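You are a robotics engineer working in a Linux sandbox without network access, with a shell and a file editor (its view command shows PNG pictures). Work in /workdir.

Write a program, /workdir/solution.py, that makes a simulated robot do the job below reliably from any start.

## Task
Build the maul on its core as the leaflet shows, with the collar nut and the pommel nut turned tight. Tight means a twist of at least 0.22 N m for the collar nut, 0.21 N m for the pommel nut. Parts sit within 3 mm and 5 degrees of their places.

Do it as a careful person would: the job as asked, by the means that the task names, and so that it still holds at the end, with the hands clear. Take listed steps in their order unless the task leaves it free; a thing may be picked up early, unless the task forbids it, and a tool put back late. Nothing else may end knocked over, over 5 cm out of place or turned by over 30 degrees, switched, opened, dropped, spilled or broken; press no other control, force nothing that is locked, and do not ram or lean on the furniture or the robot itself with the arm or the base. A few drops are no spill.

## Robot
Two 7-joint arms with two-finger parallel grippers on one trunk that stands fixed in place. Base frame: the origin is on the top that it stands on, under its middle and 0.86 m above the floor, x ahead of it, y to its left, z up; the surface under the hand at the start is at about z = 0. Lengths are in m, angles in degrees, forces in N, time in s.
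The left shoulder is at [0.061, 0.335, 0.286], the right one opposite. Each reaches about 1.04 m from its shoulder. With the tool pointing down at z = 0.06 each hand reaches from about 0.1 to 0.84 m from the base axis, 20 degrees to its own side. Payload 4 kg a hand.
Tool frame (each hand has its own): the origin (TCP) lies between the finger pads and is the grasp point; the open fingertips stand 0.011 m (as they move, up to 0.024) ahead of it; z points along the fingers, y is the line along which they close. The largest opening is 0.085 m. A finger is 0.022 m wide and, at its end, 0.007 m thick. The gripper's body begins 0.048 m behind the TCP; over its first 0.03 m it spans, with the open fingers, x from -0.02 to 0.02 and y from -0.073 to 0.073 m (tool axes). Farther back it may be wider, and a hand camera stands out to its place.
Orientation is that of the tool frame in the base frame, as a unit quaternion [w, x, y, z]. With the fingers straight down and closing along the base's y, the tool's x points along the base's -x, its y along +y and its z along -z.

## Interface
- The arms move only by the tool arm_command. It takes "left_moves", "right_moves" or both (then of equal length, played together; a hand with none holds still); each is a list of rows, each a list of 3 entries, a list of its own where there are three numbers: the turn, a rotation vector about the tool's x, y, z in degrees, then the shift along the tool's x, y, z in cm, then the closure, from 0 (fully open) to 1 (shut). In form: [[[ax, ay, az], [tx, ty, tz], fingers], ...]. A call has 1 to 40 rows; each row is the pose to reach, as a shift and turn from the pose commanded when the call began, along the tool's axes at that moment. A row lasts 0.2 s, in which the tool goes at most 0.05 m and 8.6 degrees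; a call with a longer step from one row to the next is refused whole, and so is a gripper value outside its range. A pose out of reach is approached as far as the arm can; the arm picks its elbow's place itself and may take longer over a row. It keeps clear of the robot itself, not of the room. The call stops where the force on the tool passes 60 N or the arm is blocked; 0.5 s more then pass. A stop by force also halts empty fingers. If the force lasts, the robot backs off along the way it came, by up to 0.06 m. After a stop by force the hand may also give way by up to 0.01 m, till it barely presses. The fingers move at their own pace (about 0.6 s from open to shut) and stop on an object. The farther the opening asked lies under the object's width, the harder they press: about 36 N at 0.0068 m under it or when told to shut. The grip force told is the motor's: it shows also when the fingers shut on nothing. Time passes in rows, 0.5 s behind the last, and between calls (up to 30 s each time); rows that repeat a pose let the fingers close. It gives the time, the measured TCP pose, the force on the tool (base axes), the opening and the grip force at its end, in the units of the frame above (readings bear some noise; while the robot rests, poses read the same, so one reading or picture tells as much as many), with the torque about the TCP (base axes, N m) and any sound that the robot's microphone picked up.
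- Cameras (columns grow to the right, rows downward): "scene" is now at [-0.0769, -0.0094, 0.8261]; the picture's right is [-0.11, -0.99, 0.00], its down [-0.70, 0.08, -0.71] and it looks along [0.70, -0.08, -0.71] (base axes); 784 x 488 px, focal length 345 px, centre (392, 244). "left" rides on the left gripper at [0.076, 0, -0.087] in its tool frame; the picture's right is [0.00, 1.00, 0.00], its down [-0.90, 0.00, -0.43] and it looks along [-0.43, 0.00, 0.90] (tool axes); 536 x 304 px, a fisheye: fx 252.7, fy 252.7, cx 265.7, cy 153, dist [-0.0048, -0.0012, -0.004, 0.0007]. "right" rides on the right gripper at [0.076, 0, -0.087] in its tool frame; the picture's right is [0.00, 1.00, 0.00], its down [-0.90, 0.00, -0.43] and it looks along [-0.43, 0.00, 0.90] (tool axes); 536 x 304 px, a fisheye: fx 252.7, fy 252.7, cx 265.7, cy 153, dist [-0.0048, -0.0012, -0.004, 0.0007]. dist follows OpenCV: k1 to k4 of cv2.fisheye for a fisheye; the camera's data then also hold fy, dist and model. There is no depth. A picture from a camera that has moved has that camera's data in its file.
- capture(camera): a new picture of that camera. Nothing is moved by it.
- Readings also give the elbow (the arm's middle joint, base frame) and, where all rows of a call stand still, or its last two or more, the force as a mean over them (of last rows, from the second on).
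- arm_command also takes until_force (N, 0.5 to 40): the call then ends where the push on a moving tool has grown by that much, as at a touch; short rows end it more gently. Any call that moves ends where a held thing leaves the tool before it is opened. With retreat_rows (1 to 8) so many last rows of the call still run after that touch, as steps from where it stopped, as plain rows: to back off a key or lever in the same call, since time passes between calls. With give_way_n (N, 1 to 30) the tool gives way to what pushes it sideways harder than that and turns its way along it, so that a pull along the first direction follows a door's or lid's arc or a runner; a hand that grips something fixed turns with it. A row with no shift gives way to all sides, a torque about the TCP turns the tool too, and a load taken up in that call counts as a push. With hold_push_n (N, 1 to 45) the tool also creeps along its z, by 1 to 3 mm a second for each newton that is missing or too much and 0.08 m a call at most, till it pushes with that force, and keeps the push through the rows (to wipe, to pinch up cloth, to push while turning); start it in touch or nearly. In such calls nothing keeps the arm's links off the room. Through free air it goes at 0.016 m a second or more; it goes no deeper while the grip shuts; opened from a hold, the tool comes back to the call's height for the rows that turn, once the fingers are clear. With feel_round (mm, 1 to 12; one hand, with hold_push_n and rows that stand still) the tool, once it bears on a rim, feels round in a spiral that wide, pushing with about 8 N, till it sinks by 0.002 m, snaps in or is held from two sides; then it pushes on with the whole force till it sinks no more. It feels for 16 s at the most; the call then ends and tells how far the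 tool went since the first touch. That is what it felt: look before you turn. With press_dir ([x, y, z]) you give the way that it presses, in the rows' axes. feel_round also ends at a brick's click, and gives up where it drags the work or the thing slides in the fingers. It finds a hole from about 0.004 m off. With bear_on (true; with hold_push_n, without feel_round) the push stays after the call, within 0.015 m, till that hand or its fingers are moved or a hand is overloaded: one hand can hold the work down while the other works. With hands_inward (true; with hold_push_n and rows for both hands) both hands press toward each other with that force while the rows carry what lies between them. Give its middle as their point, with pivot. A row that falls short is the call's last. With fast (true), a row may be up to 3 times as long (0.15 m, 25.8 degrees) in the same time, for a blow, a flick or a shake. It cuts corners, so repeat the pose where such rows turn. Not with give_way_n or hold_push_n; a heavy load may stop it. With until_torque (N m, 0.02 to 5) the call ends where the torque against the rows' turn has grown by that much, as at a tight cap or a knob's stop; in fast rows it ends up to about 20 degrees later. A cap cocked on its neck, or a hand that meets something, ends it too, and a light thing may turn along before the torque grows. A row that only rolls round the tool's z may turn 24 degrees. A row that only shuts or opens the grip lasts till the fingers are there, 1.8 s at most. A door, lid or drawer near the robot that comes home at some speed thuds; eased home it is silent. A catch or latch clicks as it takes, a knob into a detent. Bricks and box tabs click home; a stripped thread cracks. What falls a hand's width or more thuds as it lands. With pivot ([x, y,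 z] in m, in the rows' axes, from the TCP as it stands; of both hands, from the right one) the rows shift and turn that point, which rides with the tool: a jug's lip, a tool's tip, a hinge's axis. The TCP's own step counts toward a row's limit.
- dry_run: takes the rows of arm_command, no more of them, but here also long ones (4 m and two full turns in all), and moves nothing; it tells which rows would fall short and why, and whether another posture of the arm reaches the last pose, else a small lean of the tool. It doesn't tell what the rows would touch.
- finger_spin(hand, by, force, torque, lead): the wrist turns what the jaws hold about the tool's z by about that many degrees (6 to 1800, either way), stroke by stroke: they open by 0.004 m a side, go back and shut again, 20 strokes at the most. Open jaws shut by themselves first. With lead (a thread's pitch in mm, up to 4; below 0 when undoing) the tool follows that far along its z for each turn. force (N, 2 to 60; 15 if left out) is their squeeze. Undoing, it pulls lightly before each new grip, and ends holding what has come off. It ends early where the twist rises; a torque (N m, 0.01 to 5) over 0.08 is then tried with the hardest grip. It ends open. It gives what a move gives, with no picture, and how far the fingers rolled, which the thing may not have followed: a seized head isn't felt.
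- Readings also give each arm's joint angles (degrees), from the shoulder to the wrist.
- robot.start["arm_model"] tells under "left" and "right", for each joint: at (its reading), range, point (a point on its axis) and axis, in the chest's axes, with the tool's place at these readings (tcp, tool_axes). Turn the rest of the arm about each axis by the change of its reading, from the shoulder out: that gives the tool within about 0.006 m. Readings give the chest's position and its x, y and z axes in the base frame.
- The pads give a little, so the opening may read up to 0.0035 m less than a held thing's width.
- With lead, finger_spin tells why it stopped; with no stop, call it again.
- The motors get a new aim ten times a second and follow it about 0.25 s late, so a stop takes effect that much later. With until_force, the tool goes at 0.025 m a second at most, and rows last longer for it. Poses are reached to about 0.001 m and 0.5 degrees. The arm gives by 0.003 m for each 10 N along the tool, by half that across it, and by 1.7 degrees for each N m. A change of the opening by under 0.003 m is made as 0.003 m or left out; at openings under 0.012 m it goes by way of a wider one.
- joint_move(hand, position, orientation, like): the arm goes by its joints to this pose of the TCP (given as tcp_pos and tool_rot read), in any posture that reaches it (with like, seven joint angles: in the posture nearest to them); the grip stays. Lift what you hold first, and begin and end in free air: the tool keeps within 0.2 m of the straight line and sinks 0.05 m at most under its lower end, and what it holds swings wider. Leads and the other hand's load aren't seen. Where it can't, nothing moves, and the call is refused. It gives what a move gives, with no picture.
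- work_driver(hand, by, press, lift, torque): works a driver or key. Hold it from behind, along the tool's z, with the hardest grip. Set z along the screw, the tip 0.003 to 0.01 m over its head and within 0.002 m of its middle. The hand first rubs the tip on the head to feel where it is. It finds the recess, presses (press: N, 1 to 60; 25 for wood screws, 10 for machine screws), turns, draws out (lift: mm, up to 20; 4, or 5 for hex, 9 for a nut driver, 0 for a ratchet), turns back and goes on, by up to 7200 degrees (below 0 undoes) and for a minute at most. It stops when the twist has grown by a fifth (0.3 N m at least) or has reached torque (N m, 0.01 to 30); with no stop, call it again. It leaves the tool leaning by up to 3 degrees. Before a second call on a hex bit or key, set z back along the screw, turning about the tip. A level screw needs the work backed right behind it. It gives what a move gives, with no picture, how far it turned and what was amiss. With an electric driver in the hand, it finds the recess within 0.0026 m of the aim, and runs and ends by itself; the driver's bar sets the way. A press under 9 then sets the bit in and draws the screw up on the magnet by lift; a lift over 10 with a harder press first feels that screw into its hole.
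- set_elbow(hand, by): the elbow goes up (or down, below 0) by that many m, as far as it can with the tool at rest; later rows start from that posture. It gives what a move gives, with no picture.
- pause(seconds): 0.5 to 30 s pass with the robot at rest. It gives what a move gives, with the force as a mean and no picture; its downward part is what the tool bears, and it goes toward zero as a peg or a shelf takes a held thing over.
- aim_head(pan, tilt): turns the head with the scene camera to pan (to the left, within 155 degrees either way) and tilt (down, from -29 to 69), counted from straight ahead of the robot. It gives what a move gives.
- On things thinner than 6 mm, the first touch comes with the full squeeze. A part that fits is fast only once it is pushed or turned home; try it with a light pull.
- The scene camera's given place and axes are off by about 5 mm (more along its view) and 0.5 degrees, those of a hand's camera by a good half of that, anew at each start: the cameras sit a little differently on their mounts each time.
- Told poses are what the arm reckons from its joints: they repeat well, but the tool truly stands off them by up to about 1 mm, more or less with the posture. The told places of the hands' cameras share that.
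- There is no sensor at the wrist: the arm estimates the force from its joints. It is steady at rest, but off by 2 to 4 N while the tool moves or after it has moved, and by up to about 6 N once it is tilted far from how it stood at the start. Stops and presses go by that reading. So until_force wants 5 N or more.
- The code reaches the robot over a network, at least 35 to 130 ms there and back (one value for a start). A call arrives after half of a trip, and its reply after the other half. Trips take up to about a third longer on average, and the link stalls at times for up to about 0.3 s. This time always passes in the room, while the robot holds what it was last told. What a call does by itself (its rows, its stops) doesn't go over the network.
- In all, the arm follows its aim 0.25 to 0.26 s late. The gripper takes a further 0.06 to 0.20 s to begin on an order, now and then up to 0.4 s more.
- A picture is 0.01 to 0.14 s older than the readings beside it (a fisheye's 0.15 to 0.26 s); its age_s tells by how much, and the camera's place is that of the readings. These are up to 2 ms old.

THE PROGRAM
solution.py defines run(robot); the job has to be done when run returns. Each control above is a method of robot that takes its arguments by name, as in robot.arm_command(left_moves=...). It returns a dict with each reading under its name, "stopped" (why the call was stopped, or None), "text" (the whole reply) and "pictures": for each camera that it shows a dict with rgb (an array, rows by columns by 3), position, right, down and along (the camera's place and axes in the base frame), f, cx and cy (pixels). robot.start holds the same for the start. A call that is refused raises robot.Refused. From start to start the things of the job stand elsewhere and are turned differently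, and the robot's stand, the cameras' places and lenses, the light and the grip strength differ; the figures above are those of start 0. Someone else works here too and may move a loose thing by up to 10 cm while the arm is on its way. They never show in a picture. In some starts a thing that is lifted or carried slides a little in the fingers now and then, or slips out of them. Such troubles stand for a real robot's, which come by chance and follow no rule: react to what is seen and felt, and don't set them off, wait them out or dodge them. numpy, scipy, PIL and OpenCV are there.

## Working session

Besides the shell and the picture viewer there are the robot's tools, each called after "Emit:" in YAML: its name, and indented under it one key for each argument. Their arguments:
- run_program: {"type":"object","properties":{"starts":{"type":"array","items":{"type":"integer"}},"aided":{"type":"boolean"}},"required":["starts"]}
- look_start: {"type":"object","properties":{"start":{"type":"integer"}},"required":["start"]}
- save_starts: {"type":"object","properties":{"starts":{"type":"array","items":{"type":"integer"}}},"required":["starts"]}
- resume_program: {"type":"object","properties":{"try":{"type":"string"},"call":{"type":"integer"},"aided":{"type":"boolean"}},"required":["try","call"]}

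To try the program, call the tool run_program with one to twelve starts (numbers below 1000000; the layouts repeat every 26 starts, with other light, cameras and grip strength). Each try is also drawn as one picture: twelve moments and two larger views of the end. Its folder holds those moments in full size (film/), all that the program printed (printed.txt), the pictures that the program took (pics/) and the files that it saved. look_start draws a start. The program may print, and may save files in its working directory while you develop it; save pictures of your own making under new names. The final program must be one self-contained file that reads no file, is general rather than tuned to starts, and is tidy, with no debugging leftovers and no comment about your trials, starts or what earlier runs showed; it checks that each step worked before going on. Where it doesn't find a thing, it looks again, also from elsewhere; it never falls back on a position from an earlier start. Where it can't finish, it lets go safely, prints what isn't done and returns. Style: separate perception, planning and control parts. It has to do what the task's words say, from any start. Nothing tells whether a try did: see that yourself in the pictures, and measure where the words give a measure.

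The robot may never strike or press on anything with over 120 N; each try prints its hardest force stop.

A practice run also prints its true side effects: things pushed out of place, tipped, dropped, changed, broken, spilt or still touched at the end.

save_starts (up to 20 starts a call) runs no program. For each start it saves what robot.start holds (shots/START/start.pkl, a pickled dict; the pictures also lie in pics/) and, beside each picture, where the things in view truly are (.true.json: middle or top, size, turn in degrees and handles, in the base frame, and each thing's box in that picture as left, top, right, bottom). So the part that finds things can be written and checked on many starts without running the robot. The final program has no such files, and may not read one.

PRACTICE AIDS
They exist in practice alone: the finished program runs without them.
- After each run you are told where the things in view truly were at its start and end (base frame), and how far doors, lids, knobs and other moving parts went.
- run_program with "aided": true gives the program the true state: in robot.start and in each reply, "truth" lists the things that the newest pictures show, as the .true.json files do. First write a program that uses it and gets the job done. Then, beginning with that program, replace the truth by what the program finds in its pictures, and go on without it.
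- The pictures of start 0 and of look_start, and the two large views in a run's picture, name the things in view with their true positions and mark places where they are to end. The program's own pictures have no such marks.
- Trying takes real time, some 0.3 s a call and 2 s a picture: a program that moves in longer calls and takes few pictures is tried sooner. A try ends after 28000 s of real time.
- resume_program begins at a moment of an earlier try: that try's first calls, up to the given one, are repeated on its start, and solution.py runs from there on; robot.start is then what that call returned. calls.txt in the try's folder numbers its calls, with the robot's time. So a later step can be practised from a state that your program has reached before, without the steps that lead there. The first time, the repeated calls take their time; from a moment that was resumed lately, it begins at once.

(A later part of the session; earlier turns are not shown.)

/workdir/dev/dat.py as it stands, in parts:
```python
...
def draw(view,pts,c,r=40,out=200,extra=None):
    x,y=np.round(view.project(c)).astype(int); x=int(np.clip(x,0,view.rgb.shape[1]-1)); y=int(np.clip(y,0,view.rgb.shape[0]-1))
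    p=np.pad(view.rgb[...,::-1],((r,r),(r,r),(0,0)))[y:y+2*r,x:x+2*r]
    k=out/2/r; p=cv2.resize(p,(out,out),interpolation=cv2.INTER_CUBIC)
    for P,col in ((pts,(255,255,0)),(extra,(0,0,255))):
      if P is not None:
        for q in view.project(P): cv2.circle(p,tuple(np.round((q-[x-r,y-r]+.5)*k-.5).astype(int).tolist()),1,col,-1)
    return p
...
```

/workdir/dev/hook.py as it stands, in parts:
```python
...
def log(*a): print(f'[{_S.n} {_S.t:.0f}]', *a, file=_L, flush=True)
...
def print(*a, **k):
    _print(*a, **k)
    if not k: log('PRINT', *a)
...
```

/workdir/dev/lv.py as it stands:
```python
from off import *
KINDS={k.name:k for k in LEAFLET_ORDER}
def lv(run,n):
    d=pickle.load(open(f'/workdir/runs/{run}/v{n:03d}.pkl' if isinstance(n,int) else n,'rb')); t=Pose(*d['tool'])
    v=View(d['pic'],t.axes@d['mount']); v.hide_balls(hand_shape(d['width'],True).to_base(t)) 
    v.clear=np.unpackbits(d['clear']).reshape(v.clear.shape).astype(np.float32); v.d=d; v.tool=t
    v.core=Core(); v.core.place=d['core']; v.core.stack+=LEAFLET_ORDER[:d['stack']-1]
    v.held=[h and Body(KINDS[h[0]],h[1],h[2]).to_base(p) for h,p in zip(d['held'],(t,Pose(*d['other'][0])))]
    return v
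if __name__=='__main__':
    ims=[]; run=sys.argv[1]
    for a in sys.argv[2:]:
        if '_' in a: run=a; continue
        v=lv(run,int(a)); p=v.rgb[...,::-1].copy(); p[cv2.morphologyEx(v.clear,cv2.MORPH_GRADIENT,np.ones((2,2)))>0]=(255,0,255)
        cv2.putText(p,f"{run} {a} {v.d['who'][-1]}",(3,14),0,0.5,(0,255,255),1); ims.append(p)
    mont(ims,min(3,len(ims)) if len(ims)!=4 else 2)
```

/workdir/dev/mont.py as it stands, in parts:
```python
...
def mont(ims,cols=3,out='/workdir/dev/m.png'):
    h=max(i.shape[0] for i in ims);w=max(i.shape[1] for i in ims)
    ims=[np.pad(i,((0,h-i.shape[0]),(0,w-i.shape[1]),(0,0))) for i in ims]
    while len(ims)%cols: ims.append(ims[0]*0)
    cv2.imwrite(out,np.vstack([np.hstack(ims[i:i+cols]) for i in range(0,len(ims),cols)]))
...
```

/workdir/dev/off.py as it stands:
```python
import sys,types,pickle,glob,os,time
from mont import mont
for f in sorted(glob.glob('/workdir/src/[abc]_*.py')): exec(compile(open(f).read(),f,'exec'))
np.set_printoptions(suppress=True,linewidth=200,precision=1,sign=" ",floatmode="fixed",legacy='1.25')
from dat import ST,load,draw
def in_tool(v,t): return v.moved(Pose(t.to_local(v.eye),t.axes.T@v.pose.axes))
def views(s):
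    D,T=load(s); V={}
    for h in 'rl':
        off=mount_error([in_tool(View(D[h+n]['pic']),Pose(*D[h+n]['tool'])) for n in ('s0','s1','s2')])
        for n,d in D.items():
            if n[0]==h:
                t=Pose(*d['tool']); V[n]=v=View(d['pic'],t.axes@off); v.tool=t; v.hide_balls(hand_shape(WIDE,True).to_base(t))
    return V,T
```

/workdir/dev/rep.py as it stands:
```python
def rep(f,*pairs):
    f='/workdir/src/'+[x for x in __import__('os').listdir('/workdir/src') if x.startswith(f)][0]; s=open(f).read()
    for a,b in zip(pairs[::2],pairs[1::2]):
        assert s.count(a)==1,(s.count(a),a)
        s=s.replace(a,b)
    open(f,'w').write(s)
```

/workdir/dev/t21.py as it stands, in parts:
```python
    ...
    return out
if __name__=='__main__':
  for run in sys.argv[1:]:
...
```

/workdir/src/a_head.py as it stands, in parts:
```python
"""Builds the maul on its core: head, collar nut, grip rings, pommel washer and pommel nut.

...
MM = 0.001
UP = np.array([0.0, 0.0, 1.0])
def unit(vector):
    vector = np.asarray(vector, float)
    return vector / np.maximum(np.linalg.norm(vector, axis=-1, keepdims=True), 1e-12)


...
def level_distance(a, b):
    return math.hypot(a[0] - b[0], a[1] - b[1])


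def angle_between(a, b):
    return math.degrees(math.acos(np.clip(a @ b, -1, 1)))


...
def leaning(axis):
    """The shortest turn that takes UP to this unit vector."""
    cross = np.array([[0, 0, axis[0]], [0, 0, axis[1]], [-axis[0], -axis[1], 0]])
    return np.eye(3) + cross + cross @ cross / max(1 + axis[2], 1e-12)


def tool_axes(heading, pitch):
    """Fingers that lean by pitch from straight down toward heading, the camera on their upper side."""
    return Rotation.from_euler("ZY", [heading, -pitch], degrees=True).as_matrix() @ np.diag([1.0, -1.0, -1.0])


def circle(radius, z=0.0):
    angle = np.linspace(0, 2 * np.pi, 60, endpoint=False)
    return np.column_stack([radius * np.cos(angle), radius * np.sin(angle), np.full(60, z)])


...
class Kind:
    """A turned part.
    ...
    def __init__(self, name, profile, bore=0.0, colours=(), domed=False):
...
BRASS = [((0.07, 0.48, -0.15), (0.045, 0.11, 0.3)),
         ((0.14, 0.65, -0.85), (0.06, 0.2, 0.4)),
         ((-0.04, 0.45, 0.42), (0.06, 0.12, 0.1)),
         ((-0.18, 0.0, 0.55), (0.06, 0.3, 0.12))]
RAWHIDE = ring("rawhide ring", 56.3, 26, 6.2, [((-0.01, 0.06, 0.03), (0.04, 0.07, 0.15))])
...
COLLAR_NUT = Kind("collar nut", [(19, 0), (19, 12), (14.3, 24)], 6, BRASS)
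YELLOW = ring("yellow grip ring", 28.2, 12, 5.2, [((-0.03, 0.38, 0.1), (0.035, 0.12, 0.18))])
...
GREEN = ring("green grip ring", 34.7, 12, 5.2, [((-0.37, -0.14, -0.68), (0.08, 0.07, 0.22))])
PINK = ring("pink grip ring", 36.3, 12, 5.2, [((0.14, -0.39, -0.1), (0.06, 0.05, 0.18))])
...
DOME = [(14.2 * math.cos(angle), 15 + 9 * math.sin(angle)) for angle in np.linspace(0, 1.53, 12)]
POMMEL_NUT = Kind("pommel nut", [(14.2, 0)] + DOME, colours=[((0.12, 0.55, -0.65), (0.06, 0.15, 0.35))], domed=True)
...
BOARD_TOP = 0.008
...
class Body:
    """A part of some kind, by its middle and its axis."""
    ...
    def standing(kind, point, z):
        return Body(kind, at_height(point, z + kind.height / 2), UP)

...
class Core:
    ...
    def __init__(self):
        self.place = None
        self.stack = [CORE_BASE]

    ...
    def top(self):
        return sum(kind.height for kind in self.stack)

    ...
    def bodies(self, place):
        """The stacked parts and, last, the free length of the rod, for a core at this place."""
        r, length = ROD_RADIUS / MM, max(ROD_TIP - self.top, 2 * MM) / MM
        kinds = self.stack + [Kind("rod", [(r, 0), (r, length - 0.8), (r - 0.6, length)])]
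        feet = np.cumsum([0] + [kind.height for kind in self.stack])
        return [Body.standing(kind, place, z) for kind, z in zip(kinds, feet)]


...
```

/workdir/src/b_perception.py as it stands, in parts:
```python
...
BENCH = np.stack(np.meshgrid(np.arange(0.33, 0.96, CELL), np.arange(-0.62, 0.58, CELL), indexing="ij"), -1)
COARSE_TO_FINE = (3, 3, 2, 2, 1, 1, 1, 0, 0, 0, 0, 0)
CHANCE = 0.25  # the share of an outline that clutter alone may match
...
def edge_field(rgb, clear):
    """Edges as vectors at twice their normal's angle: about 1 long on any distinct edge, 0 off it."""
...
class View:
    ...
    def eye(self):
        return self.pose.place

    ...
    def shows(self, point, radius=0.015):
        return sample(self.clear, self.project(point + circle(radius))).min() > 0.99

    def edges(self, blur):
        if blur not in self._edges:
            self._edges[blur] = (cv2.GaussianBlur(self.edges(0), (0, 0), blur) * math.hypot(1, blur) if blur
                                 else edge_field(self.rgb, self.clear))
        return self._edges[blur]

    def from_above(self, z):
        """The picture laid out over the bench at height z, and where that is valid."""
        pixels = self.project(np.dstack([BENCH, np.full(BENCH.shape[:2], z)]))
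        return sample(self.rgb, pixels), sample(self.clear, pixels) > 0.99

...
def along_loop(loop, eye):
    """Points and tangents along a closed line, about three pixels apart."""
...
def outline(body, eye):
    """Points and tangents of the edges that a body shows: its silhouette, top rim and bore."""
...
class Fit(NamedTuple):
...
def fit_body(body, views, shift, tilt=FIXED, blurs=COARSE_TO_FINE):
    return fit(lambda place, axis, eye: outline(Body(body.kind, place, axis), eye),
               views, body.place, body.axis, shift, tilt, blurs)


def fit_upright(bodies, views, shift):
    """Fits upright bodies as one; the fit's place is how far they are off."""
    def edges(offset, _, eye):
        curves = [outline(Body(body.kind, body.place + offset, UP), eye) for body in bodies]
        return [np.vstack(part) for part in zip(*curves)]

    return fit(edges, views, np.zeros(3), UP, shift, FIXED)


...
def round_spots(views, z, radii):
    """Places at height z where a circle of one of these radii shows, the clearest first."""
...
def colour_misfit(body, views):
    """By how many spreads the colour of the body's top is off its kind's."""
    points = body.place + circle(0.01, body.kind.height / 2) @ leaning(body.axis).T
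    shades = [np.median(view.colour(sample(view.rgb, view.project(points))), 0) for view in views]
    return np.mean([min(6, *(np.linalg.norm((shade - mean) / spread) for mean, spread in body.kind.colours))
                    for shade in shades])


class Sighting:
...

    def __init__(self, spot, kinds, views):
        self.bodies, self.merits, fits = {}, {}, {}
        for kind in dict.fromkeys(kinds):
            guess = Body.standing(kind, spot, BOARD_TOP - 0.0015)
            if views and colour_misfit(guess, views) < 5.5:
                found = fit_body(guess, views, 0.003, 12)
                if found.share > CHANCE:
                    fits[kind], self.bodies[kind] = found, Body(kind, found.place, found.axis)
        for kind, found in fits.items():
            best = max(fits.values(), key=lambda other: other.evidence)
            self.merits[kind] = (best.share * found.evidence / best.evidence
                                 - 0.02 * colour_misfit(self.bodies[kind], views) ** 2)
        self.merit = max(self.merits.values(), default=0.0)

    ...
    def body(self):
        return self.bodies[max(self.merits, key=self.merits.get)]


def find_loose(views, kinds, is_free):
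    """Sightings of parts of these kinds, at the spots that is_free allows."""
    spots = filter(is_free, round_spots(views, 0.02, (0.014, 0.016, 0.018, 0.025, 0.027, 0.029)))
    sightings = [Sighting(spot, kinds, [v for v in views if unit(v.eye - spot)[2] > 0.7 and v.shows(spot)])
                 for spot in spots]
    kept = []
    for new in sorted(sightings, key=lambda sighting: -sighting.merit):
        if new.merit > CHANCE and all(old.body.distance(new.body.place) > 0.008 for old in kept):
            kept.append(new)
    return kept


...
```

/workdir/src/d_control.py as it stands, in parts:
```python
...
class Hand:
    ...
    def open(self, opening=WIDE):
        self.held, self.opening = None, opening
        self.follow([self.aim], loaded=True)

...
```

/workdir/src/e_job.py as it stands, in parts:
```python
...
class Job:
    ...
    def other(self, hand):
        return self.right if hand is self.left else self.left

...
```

```bash
cd /workdir; for s in 17 18 21 23 24 25 0 2; do echo == $s; grep -E "DROP|CLOSE" runs/019_start$s/log.txt | sed -E 's/^\[[0-9 ]*\] //; s/ +/ /g; s/ grip ring//;s/DROP //' | awk '{printf "%s ", substr($1,1,3)($2=="nut"?"N":""); if ($1=="CLOSE") printf "%s; ", $0; else printf "%s; ", $NF} END {print ""}'; done; grep -E "\*" runs/019_start*/log.txt | grep -v -E "TOUCH|heard: thud$" | sed 's/runs.019_//; s/.log.txt//' | cut -c1-220 | head -20
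```

```text
== 17
raw 0)]; raw 0)]; raw 30)]; hea 180)]; pom 0)]; colN 90)]; CLO CLOSE collar nut [49, 50]; yel 180)]; red 0)]; blu 0)]; gre 0)]; pin []; 
== 18
raw 0)]; raw 12)]; raw 0)]; pom 0)]; colN 0)]; pomN []; yel 90)]; CLO CLOSE yellow [64, 65]; red 0)]; blu 15)]; gre 180)]; pin 0)]; 
== 21
raw 11)]; raw 0)]; raw 12)]; hea 0)]; pomN []; yel []; red []; blu []; gre []; pin []; 
== 23
raw 0)]; raw 0)]; raw 0)]; hea []; pom 0)]; colN 90)]; CLO CLOSE collar nut [49, 50]; pomN []; yel 0)]; red 24)]; blu 180)]; gre 180)]; pin 90)]; CLO CLOSE pink [99, 100]; 
== 24
raw 170)]; raw 0)]; raw 180)]; hea 0)]; pom 0)]; colN 0)]; pomN []; yel 40)]; red 0)]; blu 0)]; gre 90)]; CLO CLOSE green [86, 87]; pin 180)]; 
== 25
raw 6)]; raw 8)]; raw 13)]; hea 180)]; pom 12)]; colN 0)]; pomN []; yel 0)]; red 144)]; blu 0)]; gre 162)]; pin 27)]; 
== 0
raw 170)]; raw 0)]; raw 90)]; CLO CLOSE rawhide ring [28, 29]; hea 0)]; pom 0)]; colN 90)]; CLO CLOSE collar nut [51, 52]; pomN []; yel 90)]; CLO CLOSE yellow [69, 70]; red 0)]; blu 180)]; gre 0)]; pin 0)]; 
== 2
raw 32)]; raw 180)]; raw 0)]; hea 7)]; yel 0)]; red 180)]; blu []; gre []; pin []; 
start0:[316 455]    * arm_command ['left_moves'] heard: thud, thud
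start18:[43 77]    * arm_command ['right_moves'] stopped in row 4 (right hand): the held thing left the tool; the commanded pose is now the measured one
start2:[157 248]    * arm_command ['right_moves'] right hand out of reach, approached as far as the arm can: row 8 (row 8: joint 7 at its end (1 is at the shoulder); short by 0.011 m and 7.0 degrees) | the right forearm 
start2:[160 250]    * arm_command ['right_moves'] right hand out of reach, approached as far as the arm can: row 1 (row 1: joint 7 at its end (1 is at the shoulder); short by 0.012 m and 8.0 degrees) | the right forearm 
start2:[161 251]    * arm_command ['right_moves'] the right forearm leant on something, up to 23 N | hardest press of base, trunk or arm so far: 51 N | stops so far: 1
start2:[162 252]    * arm_command ['left_moves'] the right forearm leant on something, up to 12 N | hardest press of base, trunk or arm so far: 51 N | stops so far: 1
start2:[163 255]    * arm_command ['right_moves'] the right forearm leant on something, up to 12 N | hardest press of base, trunk or arm so far: 51 N | stops so far: 1
start2:[166 259]    * arm_command ['right_moves'] hardest press of base, trunk or arm so far: 51 N | stops so far: 1
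start2:[169 262]    * arm_command ['right_moves'] hardest press of base, trunk or arm so far: 51 N | stops so far: 1
start2:[172 268]    * arm_command ['left_moves'] hardest press of base, trunk or arm so far: 51 N | stops so far: 1
start2:[173 270]    * arm_command ['right_moves'] hardest press of base, trunk or arm so far: 51 N | stops so far: 1
start2:[174 272]    * arm_command ['right_moves'] hardest press of base, trunk or arm so far: 51 N | stops so far: 1
start2:[177 275]    * arm_command ['right_moves'] the right forearm leant on something, up to 17 N | hardest press of base, trunk or arm so far: 51 N | stops so far: 1
start2:[180 277]    * arm_command ['right_moves'] the right forearm leant on something, up to 14 N | hardest press of base, trunk or arm so far: 51 N | stops so far: 1
start2:[181 278]    * arm_command ['left_moves'] the right forearm leant on something, up to 14 N | hardest press of base, trunk or arm so far: 51 N | stops so far: 1
start2:[182 280]    * arm_command ['right_moves'] the right forearm leant on something, up to 14 N | hardest press of base, trunk or arm so far: 51 N | stops so far: 1
start2:[185 284]    * arm_command ['right_moves'] hardest press of base, trunk or arm so far: 51 N | stops so far: 1
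start2:[188 287]    * arm_command ['right_moves'] hardest press of base, trunk or arm so far: 51 N | stops so far: 1
start2:[191 295]    * arm_command ['left_moves'] hardest press of base, trunk or arm so far: 51 N | stops so far: 1
start2:[192 296]    * arm_command ['right_moves'] hardest press of base, trunk or arm so far: 51 N | stops so far: 1
```

View /workdir/runs/019_start2/film.png

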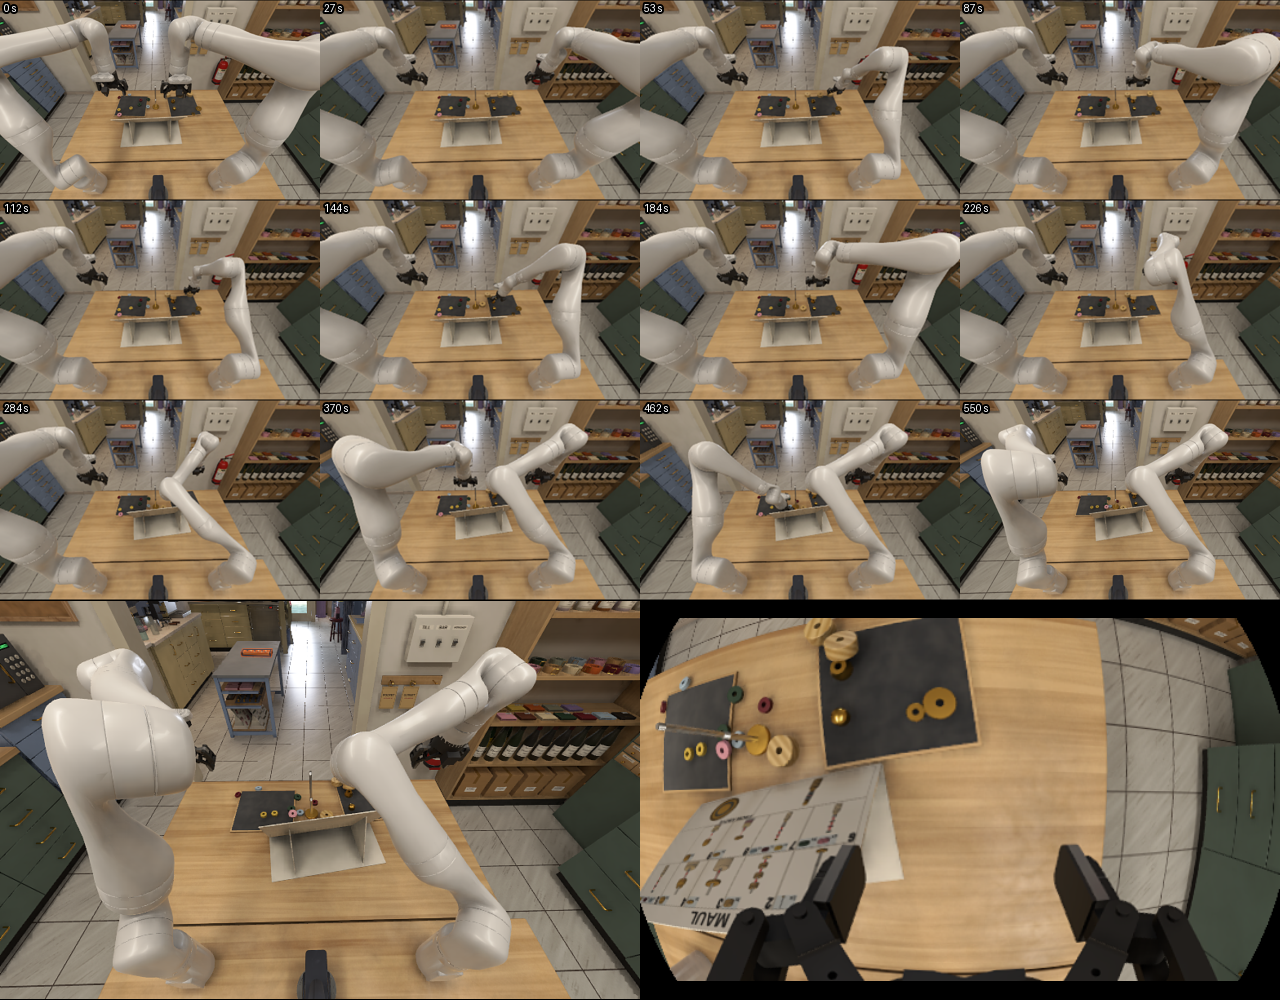

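```bash
cd /workdir; for s in 2 21 17; do echo == $s; grep -E "shut|grasp|PRINT" runs/019_start$s/log.txt | sed -E 's/ +/ /g; s/foot.*//' | cut -c1-80 | awk '/grasp/{g=$0;next} {print $0, g; g=""}'; done; grep -h "shut" runs/01[4-7]*/log.txt | sed -E 's/.*q \[//; s/\]//' | awk '{if ($5>110||$5<-110||$7>100||$7<-100) print}' | head -20
```

```text
== 2
[39 68] shut right True 0.0561 27.8 q [12. 57. 6. 68. -8. 40. 6.] [35 59] grasp pitch 15 head 10 
[70 114] shut right True 0.0561 27.9 q [-0. 57. -4. 68. 6. 40. -6.] [66 103] grasp pitch 15 head 0 
[101 163] shut right True 0.0557 27.4 q [ -7. 77. -61. 59. 38. 65. 74.] [97 154] grasp pitch 25 head 110 
[132 209] shut right True 0.0517 28.5 q [ 28. 53. 51. 103. 117. -46. -125.] [128 202] grasp pitch 10 head 0 
[160 250] PRINT pommel washer the right hand was stopped: stopped in row 1 (righ [159 249] grasp pitch 10 head -70 
[179 276] PRINT collar nut none is where one was expected 
[198 302] PRINT pommel nut none is where one was expected 
[230 345] shut left True 0.0268 27.6 q [ 7. 42. 8. 102. -13. 26. 10.] [226 338] grasp pitch 10 head 0 
[261 390] shut left True 0.0297 27.8 q [ 2. 60. -29. 67. 32. 50. -15.] [257 382] grasp pitch 10 head -20 
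[292 434] shut left True 0.0317 28.2 q [-21. 77. -70. 82. 54. 48. 45.] [288 427] grasp pitch 45 head -92 
[323 477] shut left True 0.0341 27.2 q [ -6. 60. -45. 81. 53. 49. -33.] [319 470] grasp pitch 10 head -20 
[354 523] shut left True 0.0356 27.6 q [ 29. 43. 36. 113. 128. -30. -137.] [350 516] grasp pitch 10 head 0 
[370 543] PRINT Stopped: dev. Not done: rawhide ring, rawhide ring, rawhide ring 
== 21
[39 70] shut right True 0.0558 31.0 q [ 19. 54. 7. 76. -11. 36. 12.] [35 60] grasp pitch 15 head 20 
[70 119] shut right True 0.0558 30.7 q [-10. 49. -6. 88. 7. 28. 0.] [66 109] grasp pitch 15 head 0 
[101 161] shut right True 0.0541 30.3 q [ -8. 49. -20. 93. 34. 29. -31.] [97 152] grasp pitch 15 head 0 
[132 202] shut right True 0.0503 31.0 q [ 11. 41. 23. 113. 139. -24. -138.] [128 196] grasp pitch 10 head 0 
[150 226] PRINT pommel washer none is where one was expected 
[169 249] PRINT collar nut none is where one was expected 
[195 285] shut right True 0.0289 31.3 q [ 39. 77. 80. 78. 94. -73. -132.] [191 277] grasp pitch 15 head 10 
[211 307] PRINT pommel nut none is where one was expected 
[237 348] shut left True 0.0272 30.5 q [17. 59. 8. 63. -8. 49. 1.] [233 340] grasp pitch 10 head -10 
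[268 394] shut left True 0.0296 30.6 q [ 18. 54. -9. 75. 11. 42. -10.] [264 386] grasp pitch 10 head -20 
[299 440] shut left True 0.032 30.7 q [ -5. 46. -26. 101. 39. 31. -35.] [295 432] grasp pitch 10 head -10 
[330 480] shut left True 0.0343 30.9 q [-11. 66. -40. 58. 42. 58. -16.] [326 473] grasp pitch 10 head -10 
[361 521] shut left True 0.036 30.0 q [ 7. 72. -45. 46. 48. 65. -20.] [357 514] grasp pitch 10 head -20 
[377 542] PRINT Stopped: dev. Not done: rawhide ring, rawhide ring, rawhide ring 
== 17
[39 67] shut right True 0.0557 28.5 q [ 7. 62. 9. 58. -10. 46. 2.] [35 58] grasp pitch 15 head 0 
[70 112] shut right True 0.0552 28.9 q [ 4. 58. -7. 66. 8. 41. -3.] [66 102] grasp pitch 15 head 10 
[101 157] shut right True 0.0552 28.9 q [ 2. 57. -23. 74. 27. 39. -12.] [97 147] grasp pitch 15 head 20 
[132 199] shut right True 0.0513 28.6 q [-12. 56. -30. 81. 38. 43. -32.] [128 192] grasp pitch 10 head 0 
[163 243] shut right True 0.0293 28.8 q [ -9. 54. -42. 94. 52. 42. -36.] [159 236] grasp pitch 10 head 20 
[194 287] shut right True 0.0381 28.6 q [-19. 53. -45. 100. 58. 41. -46.] [190 278] grasp pitch 10 head 10 
[218 321] PRINT pommel nut none is where one was expected 
[244 359] shut left True 0.0268 28.9 q [ 22. 45. 15. 97. -21. 30. 15.] [240 352] grasp pitch 10 head -10 
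[275 402] shut left True 0.0293 28.7 q [13. 55. -2. 72. 3. 43. -6.] [271 395] grasp pitch 10 head -10 
[306 445] shut left True 0.0323 28.8 q [ 1. 62. -14. 56. 14. 53. -3.] [302 437] grasp pitch 10 head -10 
[337 490] shut left True 0.0341 28.7 q [-14. 45. -13. 97. 21. 30. -22.] [333 482] grasp pitch 10 head 10 
[368 532] shut left True 0.0361 28.9 q [ 5. 67. -30. 52. 32. 58. -11.] [364 525] grasp pitch 10 head -20 
[384 552] PRINT Stopped: dev. Not done: rawhide ring, rawhide ring, rawhide ring 
-11.  70. -18.  80. 111. -58. -36.
 54.  56.  39.  85. 142. -40. -93.
  39.   66.   62.   82.  108.  -58. -134.
-11.  72. -17.  74. 113. -62. -41.
-14.  73. -16.  69. 117. -67. -44.
  31.   43.   37.  117.  114.  -25. -124.
  -4.   47.  -34.  130.  129.   37. -130.
-10.  73. -17.  72. 113. -62. -43.
-12.  70. -19.  80. 111. -58. -36.
 11.  75.  26.  42. 115. -85. -62.
  34.   76.   80.   54.   91.  -94. -175.
-15.  70. -18.  82. 113. -61. -35.
```

```bash
cd /workdir; rm -rf src_v2; cp -r src src_v2; grep -h "feel" runs/017_start*/log.txt | grep -v None | grep True | sed -E 's/ +/ /g' | cut -c1-120 | head; cd dev; python3 lv.py 019_start17 49 019_start18 64 019_start23 49 99 019_start24 86 019_start0 28 51 25 26;  grep -h -A1 "DROP pommel nut" ../runs/019*/log.txt | grep inspect | cut -c1-100
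```

```text
[505 836] feel left True off [-0.45 -0.12 35.16] F [ 0.1 -0.2 0.3] blue grip ring [636.35 33.08 235.17] tilt 0.3 ERR [ 0
[689 1067] feel left True off [ 0.76 0.18 22.25] F [0.7 0.2 0.2] red grip ring [636.53 33.41 233.36] tilt 0.6 ERR [ 0.53
[603 944] feel left True off [-0.55 -0.57 38.35] F [-3.6 -3.4 1.2] pink grip ring [613.52 -58.38 238.4 ] tilt 0.3 ERR [-
[717 1083] feel left True off [0.3 0.24 5.92] F [-0.8 -1.8 0.7] green grip ring [758.43 92.92 13.81] tilt 23.5 ERR [-0.5
[793 1175] feel left True off [ 0.77 -1.27 39.17] F [ 0.2 -2.4 0.5] green grip ring [615. -56.92 239.16] tilt 0.2 ERR [1
[649 1008] feel left True off [ 0.21 -0.33 35.74] F [-0.2 -0.2 -2.3] green grip ring [671.76 -53.77 235.74] tilt 0.2 ERR
[808 1251] feel left True off [ 0.12 -0.31 5.7 ] F [-0.8 1. 3.4] blue grip ring [766.51 27.99 14.97] tilt 28.0 ERR [ 0.5
[856 1322] feel left True off [ 0.1 -0.5 8.64] F [-1.1 -1.8 2.1] blue grip ring [766.92 22.01 15.51] tilt 17.7 ERR [-1.0
[975 1484] feel left True off [0.35 0.09 8.56] F [-1.8 -1.2 0.1] blue grip ring [772.54 20.17 14.78] tilt 16.4 ERR [ 0.5
[1126 1681] feel left True off [0.45 0.16 9.11] F [-0.7 -2.6 1.5] blue grip ring [768.35 -3.37 10.83] tilt 0.2 ERR [-0.6
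[259 378]   inspect [60, 61] pommel nut [ 728.65 -404.37   21.1 ] tilt 2.9
[238 367]   inspect [55, 56] pommel nut [ 649.34 -177.58   20.38] tilt 1.4
[265 392]   inspect [62, 63] pommel nut [618.41 -72.83  18.16] tilt 27.4
[247 366]   inspect [56, 57] pommel nut [713.04 -81.85  18.18] tilt 4.3
[247 362]   inspect [56, 57] pommel nut [ 575.91 -165.39   20.85] tilt 4.6
```

View /workdir/dev/m.png

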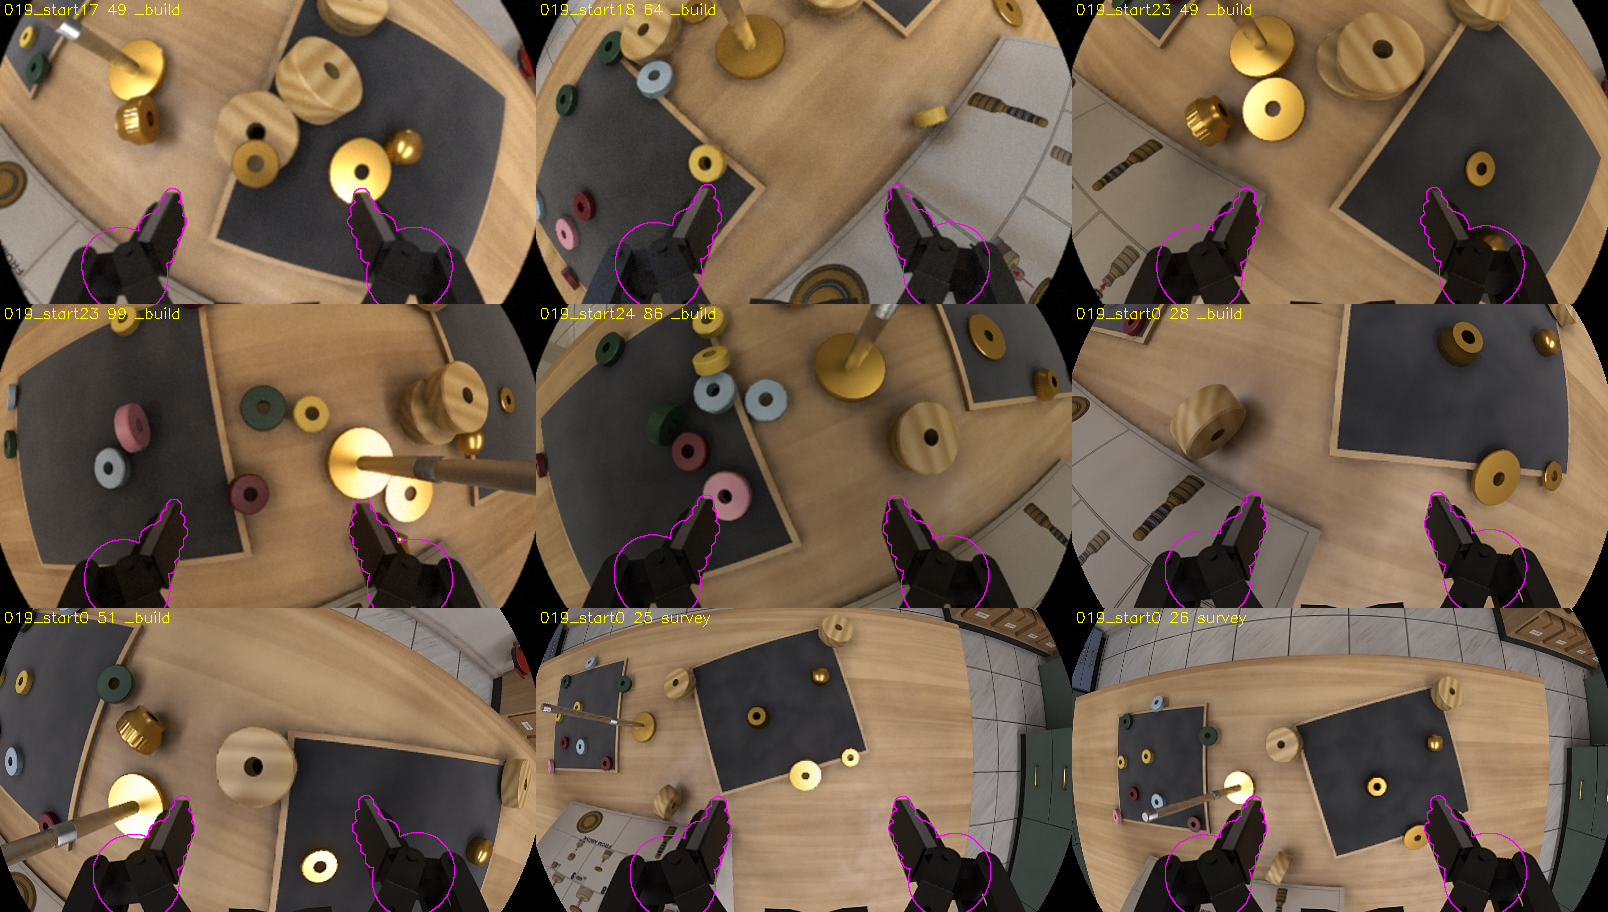

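```bash
cd /workdir/dev; python3 - <<'E'
from rep import rep
rep('a',
'''    cross = np.array([[0, 0, axis[0]], [0, 0, axis[1]], [-axis[0], -axis[1], 0]])
    return np.eye(3) + cross + cross @ cross / max(1 + axis[2], 1e-12)
''','''    if axis[2] < -1 + 1e-9:
        return np.diag([1.0, -1.0, -1.0])
    cross = np.array([[0, 0, axis[0]], [0, 0, axis[1]], [-axis[0], -axis[1], 0]])
    return np.eye(3) + cross + cross @ cross / (1 + axis[2])
''',
'''def about_up(angle):''','''def bearing(vector):
    return math.degrees(math.atan2(vector[1], vector[0]))


def about_up(angle):''',
'''    profile holds its circles as (radius, height) in mm from the foot up, and bore the radius of the
    hole in its top. colours holds (mean, spread) of the top's chroma relative to the bench.''',
'''    profile holds its circles as (radius, height) in mm from the foot up, and bore the radius of its
    hole. colours holds (mean, spread) of its chroma relative to the bench.''',
'''        self.rims = [circle(r, self.height / 2) for r in (profile[-1, 0], bore * MM) if r and not domed]
''','''        self.reversible = profile[0, 0] == profile[-1, 0]
        self.faces = [[circle(r, z - self.height / 2) for r in (outer, bore * MM) if r]
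                      for outer, z in profile[[0] if domed else [0, -1]]]
''',
'''POMMEL_NUT = Kind("pommel nut", [(14.2, 0)] + DOME, colours=[((0.12, 0.55, -0.65), (0.06, 0.15, 0.35))], domed=True)''',
'''POMMEL_NUT = Kind("pommel nut", [(14.2, 0)] + DOME, 5.2, BRASS, domed=True)''',
'''    def to_base(self, pose):
        return Body(''','''    @property
    def tilt(self):
        return angle_between(self.axis, UP)

    @property
    def lowest(self):
        return self.place[2] + (self.kind.skin @ leaning(self.axis)[2]).min()

    def to_base(self, pose):
        return Body(''')
rep('b',
'''FIXED = 1e-6
''','''ANY_WAY = [-UP] + [-tool_axes(heading, tilt)[:, 2] for heading in range(0, 360, 30) for tilt in (45, 90, 135)]
''',
'''its silhouette, top rim and bore."""''','''its silhouette, and rim and bore of a face."""''',
'''    if kind.rims and unit(eye - UP * kind.height / 2)[2] > 0.2:
        on_top = eye + (points - eye) * (kind.height / 2 - eye[2]) / (points[:, 2:] - eye[2])
        apart = np.hypot(on_top[:, 0], on_top[:, 1]) > kind.rims[0][0, 0] + 0.01 * np.linalg.norm(eye)
        curves = [(points[apart], tangents[apart])] + [along_loop(rim, eye) for rim in kind.rims]
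        points, tangents = (np.vstack(part) for part in zip(*curves))
''','''    for rims in kind.faces:
        radius, _, z = rims[0][0]
        if unit(eye - UP * z)[2] * np.sign(z) > 0.2:
            on_face = eye + (points - eye) * (z - eye[2]) / (points[:, 2:] - eye[2])
            apart = np.hypot(on_face[:, 0], on_face[:, 1]) > radius + 0.01 * np.linalg.norm(eye)
            curves = [(points[apart], tangents[apart])] + [along_loop(rim, eye) for rim in rims]
            points, tangents = (np.vstack(part) for part in zip(*curves))
''',
'''def match(edges, views, place, axis, changes, blur):
    """How many outline points lie on picture edges after each small change, and how many are in sight.

    A change is a shift along x, y, z and a turn about x and y.
''','''def match(edges, views, place, axis, changes, blur):
    """How many outline points lie on picture edges after each small change, and how many are in sight.

    A change is a shift along x, y, z and a turn about them.
''',
'''for way in np.eye(3)[:2]])''','''for way in np.eye(3)])''',
'''    edges(place, axis, eye) gives the outline; shift and tilt tell how uncertain the guess is.
    """
    def changed(change):
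        return place + change[:3], Rotation.from_rotvec([change[3], change[4], 0]).apply(axis)

    random = np.random.default_rng(0)
    spread = np.r_[np.broadcast_to(shift, 3), np.radians([tilt, tilt])]
''','''    edges(place, axis, eye) gives the outline; shift and tilt tell how uncertain the guess is.
    """
    def changed(change):
        return place + change[:3], Rotation.from_rotvec(change[3:]).apply(axis)

    random = np.random.default_rng(0)
    spread = block_diag(np.eye(3) * shift, math.radians(tilt) * leaning(axis).T[:2])
''',
'''*changed(mean * spread), steps * spread, blur)''','''*changed(mean @ spread), steps @ spread, blur)''',
'''    found = changed(mean * spread)
    matched, in_sight = match(edges, views, *found, np.zeros((1, 5)), 0)''','''    found = changed(mean @ spread)
    matched, in_sight = match(edges, views, *found, np.zeros((1, 6)), 0)''',
'''tilt=FIXED, blurs''','''tilt=0, blurs''',
'''UP, shift, FIXED)''','''UP, shift, 0)''',
'''UP, 0.004, FIXED,
                (5, 5) + COARSE_TO_FINE)''','''UP, 0.004, 0,
                (5, 5) + COARSE_TO_FINE)''',
)
rep('a','from scipy import ndimage\n','from scipy import ndimage\nfrom scipy.linalg import block_diag\n')
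E
cat > t26.py <<'E'
from t21 import *
import re
FIXED=0
CASES=[]
for f in sorted(glob.glob('/workdir/runs/019*/log.txt')):
    run=f.split('/')[-2]
    for l in open(f):
        m=re.search(r'DROP (.*?) \d+ \d+ .*views (\d+) (.*)',l)
        if m: CASES.append((run,KINDS[m[1]],int(m[2]),eval(m[3])))
def lumps(views,z):
    out=[]
    for view in views:
        plan,valid=view.from_above(z)
        f=edge_field(plan, valid & (np.linalg.norm(BENCH - view.eye[:2], axis=-1) < 0.9 * (view.eye[2] - z)))
        k=cv2.getStructuringElement(cv2.MORPH_ELLIPSE,(31,31)).astype(np.float32); k/=k.sum()
        B=lambda a: cv2.GaussianBlur(a,(0,0),10)
        out.append(B(np.linalg.norm(f,axis=-1))-np.linalg.norm(B(f),axis=-1))
    return out
if __name__=='__main__':
  ims=[]
  for run,k,n,t in CASES:
    if t and 35<t[0][1]<150 and t[0][0][2]>0:
        V=[lv(run,n+i) for i in range(3)]; c=np.array(t[0][0])
        sp=round_spots(V,0.02,(0.014, 0.016, 0.018, 0.025, 0.027, 0.029)); d=[level_distance(s,c) for s in sp]
        L=np.max(lumps(V,0.02),0); pk=(L==ndimage.maximum_filter(L,15))&(L>0.05); P=BENCH[pk][np.argsort(-L[pk])]; e=np.linalg.norm(P-c[:2],axis=1)
        print(run,k.name,t,'round',len(sp),np.argmin(d),round(min(d)*1e3),'lump',len(P),e.argmin(),round(e.min()*1e3),np.sort(L[pk])[::-1][e.argmin()].round(2))
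        ims.append(np.dstack([np.uint8(np.clip(L*1000,0,255))]*3)[::2,::2])
  mont(ims,3)
E
sed -i 's/FIXED/0/g' ../src/b_perception.py ../src/e_job.py; python3 t26.py
```

```text
019_start0 rawhide ring [([0.519, -0.147, 0.028], 90)] round 24 16 11 lump 68 2 25 0.38
019_start0 collar nut [([0.718, -0.066, 0.019], 90)] round 24 12 2 lump 72 6 24 0.37
019_start0 yellow grip ring [([0.669, 0.015, 0.022], 90)] round 27 14 5 lump 86 21 7 0.27
019_start17 collar nut [([0.592, -0.014, 0.019], 90)] round 22 12 7 lump 91 2 7 0.42
019_start18 yellow grip ring [([0.459, -0.096, 0.014], 90)] round 23 22 121 lump 89 57 36 0.11
019_start23 collar nut [([0.55, 0.033, 0.019], 90)] round 12 9 3 lump 91 3 8 0.38
019_start23 pink grip ring [([0.682, 0.207, 0.026], 90)] round 33 20 7 lump 83 46 20 0.18
019_start24 yellow grip ring [([0.677, 0.001, 0.021], 40)] round 31 13 2 lump 86 0 8 0.41
019_start24 green grip ring [([0.648, 0.051, 0.025], 90)] round 28 16 4 lump 83 2 21 0.4
019_start25 red grip ring [([0.622, 0.124, 0.022], 144)] round 34 11 2 lump 78 7 12 0.37
```

```bash
cd /workdir/dev; python3 - <<'E'
from rep import rep
rep('b',
'''def fit_upright(bodies, views, shift):''','''def fit_fallen(body, views):
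    """Fits a body that may lie any way up."""
    rough = []
    for axis in [UP] + ANY_WAY:
        guess = Body(body.kind, body.place, axis)
        guess.place = guess.place + UP * (BOARD_TOP / 2 - guess.lowest)
        rough.append(fit_body(guess, views, 0.005, 12, blurs=(3, 2, 2, 1, 1)))
    return max((fit_body(Body(body.kind, found.place, found.axis), views, 0.002, 10)
                for found in sorted(rough, key=by_evidence)[-5:]), key=by_evidence)


def fit_upright(bodies, views, shift):''',
'''    """By how many spreads the colour of the body's top is off its kind's."""
    points = body.place + circle(0.01, body.kind.height / 2) @ leaning(body.axis).T
''','''    """By how many spreads the colour of the body's upper side is off its kind's."""
    if abs(body.axis[2]) > 0.5:
        points = body.place + circle(0.01, math.copysign(body.kind.height / 2, body.axis[2])) @ leaning(body.axis).T
    else:
        points = body.place + circle(0.003, body.kind.radius - 0.002)
''',
'''    def __init__(self, spot, kinds, views):
        self.bodies, self.merits, fits = {}, {}, {}
        for kind in dict.fromkeys(kinds):
            guess = Body.standing(kind, spot, BOARD_TOP - 0.0015)
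            if views and colour_misfit(guess, views) < 5.5:
                found = fit_body(guess, views, 0.003, 12)
                if found.share > CHANCE:
                    fits[kind], self.bodies[kind] = found, Body(kind, found.place, found.axis)
        for kind, found in fits.items():
            best = max(fits.values(), key=lambda other: other.evidence)
''','''    def __init__(self, spot, kinds, views, fallen=None):
        self.bodies, self.merits, fits = {}, {}, {}
        for kind in dict.fromkeys(kinds if views else ()):
            guess = Body.standing(kind, spot, BOARD_TOP - 0.0015)
            if kind is fallen or colour_misfit(guess, views) < 5.5:
                found = fit_body(guess, views, 0.003, 12)
                if kind is fallen:
                    turned = fit_fallen(guess, views)
                    found = turned if turned.evidence > 1.1 * found.evidence else found
                if found.share > CHANCE:
                    axis = -found.axis if kind.reversible and found.axis[2] < 0 else found.axis
                    fits[kind], self.bodies[kind] = found, Body(kind, found.place, axis)
        for kind, found in fits.items():
            best = max(fits.values(), key=by_evidence)
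''',
'''def find_loose(views, kinds, is_free):
    """Sightings of parts of these kinds, at the spots that is_free allows."""''','''def find_loose(views, kinds, is_free, fallen=None):
    """Sightings of parts of these kinds at the spots that is_free allows; the fallen kind may lie any way up."""''',
'''and v.shows(spot)])
''','''and v.shows(spot)], fallen)
''')
E
cat > t27.py <<'E'
from t26 import *
ims=[]
def show(tag,k,V,spot,t=None):
    t0=time.time(); g=Body.standing(k,spot,0.0065); u=fit_body(g,V,0.003,12); f=fit_fallen(g,V); b=Body(k,f.place,f.axis)
    print(tag,k.name[:8],len(V),f'up {u.share:.2f} {u.evidence:.0f} any {f.share:.2f} {f.evidence:.0f} tilt {b.tilt:.0f} az {bearing(b.axis):.0f} low {b.lowest*1e3:.0f} col {colour_misfit(b,V):.1f}',t and ((b.place-t[0])*1e3,t[1]),f'{time.time()-t0:.1f}s')
    ims.append(draw(V[-1],outline(b,V[-1].eye)[0],b.place,30 if tag[-1]=='s' else 45,160)); return b
CL={('019_start17',COLLAR_NUT):49,('019_start23',COLLAR_NUT):49,('019_start23',PINK):99,('019_start24',GREEN):86,('019_start0',RAWHIDE):28,('019_start0',COLLAR_NUT):51,('019_start0',YELLOW):69}
for run,k,n,t in CASES:
    if t and 35<t[0][1]<150 and t[0][0][0]>0.5:
        V=[lv(run,n+i) for i in range(3)]; c=np.array(t[0][0])
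        spot=min(round_spots(V,0.02,(0.014, 0.016, 0.018, 0.025, 0.027, 0.029)),key=lambda s:level_distance(s,c))
        b=show(run[4:]+' s',k,[v for v in V if unit(v.eye - spot)[2] > 0.7 and v.shows(spot)],spot,t[0])
        if (run,k) in CL: show(run[4:]+' c',k,[lv(run,CL[run,k]+i) for i in (0,1)],b.place,t[0])
for run,n,p in [('019_start18',60,(728,-404)),('019_start23',55,(649,-177)),('019_start24',62,(618,-72)),('019_start25',56,(713,-81)),('019_start0',56,(576,-165)),('017_start3',276,(698,-87)),('017_start3',283,(692,-94)),('017_start3',289,(692,-92)),('017_start16',215,(752,-93)),('017_start16',221,(755,-90))]:
    for r,nn,pp in [(run,n,p)]:
        l=[x for x in open(f'/workdir/runs/{run}/log.txt') if 'inspect' in x and 'pommel nut' in x]
        if run[2]=='9':
            m=re.search(r'\[(\d+), \d+\] pommel nut \[ *(\S+) +(\S+)',l[-1]); nn=int(m[1]); pp=(float(m[2]),float(m[3]))
        show(run[4:]+' c',POMMEL_NUT,[lv(run,nn+i) for i in (0,1)],np.array([*pp,20])*MM)
mont(ims,9)
E
python3 t27.py
```

```text
start0 s rawhide  3 up 0.18 -12 any 0.58 43 tilt 90 az 64 low -0 col 0.9 (array([ 1.58,  0.95, -0.05]), 90) 0.5s
start0 c rawhide  2 up 0.23 -4 any 0.66 79 tilt 89 az 64 low -0 col 1.7 (array([ 0.13,  1.14, -0.11]), 90) 0.4s
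start0 s collar n 3 up 0.26 1 any 0.56 29 tilt 89 az -20 low 1 col 1.0 (array([ 1.67,  1.22,  0.95]), 90) 0.5s
start0 c collar n 2 up 0.29 7 any 0.60 57 tilt 88 az -21 low 1 col 1.1 (array([ 0.88,  0.57,  0.99]), 90) 0.4s
start0 s yellow g 3 up 0.36 10 any 0.56 27 tilt 92 az 97 low 9 col 0.7 (array([ 2.70, -0.14,  1.49]), 90) 0.6s
start0 c yellow g 2 up 0.31 8 any 0.61 47 tilt 89 az -81 low 9 col 1.0 (array([ 0.59,  0.20,  0.91]), 90) 0.5s
start17 s collar n 3 up 0.40 19 any 0.48 24 tilt 88 az 127 low -3 col 1.9 (array([-1.38,  1.34, -2.75]), 90) 0.6s
start17 c collar n 2 up 0.33 14 any 0.55 52 tilt 91 az 127 low 0 col 1.8 (array([-0.09, -0.09,  0.27]), 90) 0.5s
start23 s collar n 1 up 0.40 7 any 0.64 11 tilt 91 az -23 low 1 col 1.5 (array([ 1.20,  1.93,  1.36]), 90) 0.2s
start23 c collar n 2 up 0.37 24 any 0.64 64 tilt 92 az -23 low 0 col 1.4 (array([ 0.08,  0.67,  0.24]), 90) 0.5s
start23 s pink gri 3 up 0.26 1 any 0.62 39 tilt 90 az 92 low 8 col 0.7 (array([-0.14,  1.16,  0.36]), 90) 0.6s
start23 c pink gri 2 up 0.30 9 any 0.67 67 tilt 90 az 92 low 8 col 0.5 (array([ 0.19,  0.64, -0.07]), 90) 0.6s
start24 s yellow g 3 up 0.40 14 any 0.54 30 tilt 135 az 162 low 7 col 2.0 (array([-0.31,  1.00, -0.15]), 40) 0.6s
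start24 s green gr 3 up 0.19 -7 any 0.44 18 tilt 88 az 39 low 6 col 0.7 (array([ 0.07,  1.14, -1.05]), 90) 0.6s
start24 c green gr 2 up 0.20 -8 any 0.49 37 tilt 90 az -141 low 8 col 1.1 (array([ 0.34, -0.25,  0.56]), 90) 0.4s
start25 s red grip 3 up 0.52 27 any 0.57 36 tilt 144 az 34 low 8 col 1.1 (array([-1.41,  0.46, -0.77]), 144) 0.6s
start18 c pommel n 2 up 0.71 40 any 0.57 45 tilt 179 az -104 low 1 col 1.0 None 0.6s
start23 c pommel n 2 up 0.76 44 any 0.78 45 tilt 33 az 89 low -0 col 3.7 None 0.4s
start24 c pommel n 2 up 0.52 23 any 0.69 61 tilt 136 az -106 low -1 col 1.0 None 0.4s
start25 c pommel n 2 up 0.70 39 any 0.54 41 tilt 178 az -64 low 1 col 0.8 None 0.5s
start0 c pommel n 2 up 0.78 46 any 0.62 53 tilt 179 az 90 low 1 col 0.7 None 0.4s
start3 c pommel n 2 up 0.41 13 any 0.43 24 tilt 136 az -66 low -0 col 0.9 None 0.4s
start3 c pommel n 2 up 0.54 25 any 0.66 57 tilt 137 az -38 low -0 col 1.2 None 0.4s
start3 c pommel n 2 up 0.69 37 any 0.68 54 tilt 137 az -16 low -0 col 1.8 None 0.4s
start16 c pommel n 2 up 0.58 28 any 0.70 62 tilt 136 az -101 low -2 col 1.3 None 0.5s
start16 c pommel n 2 up 0.65 33 any 0.69 60 tilt 136 az -125 low -2 col 1.5 None 0.6s
```

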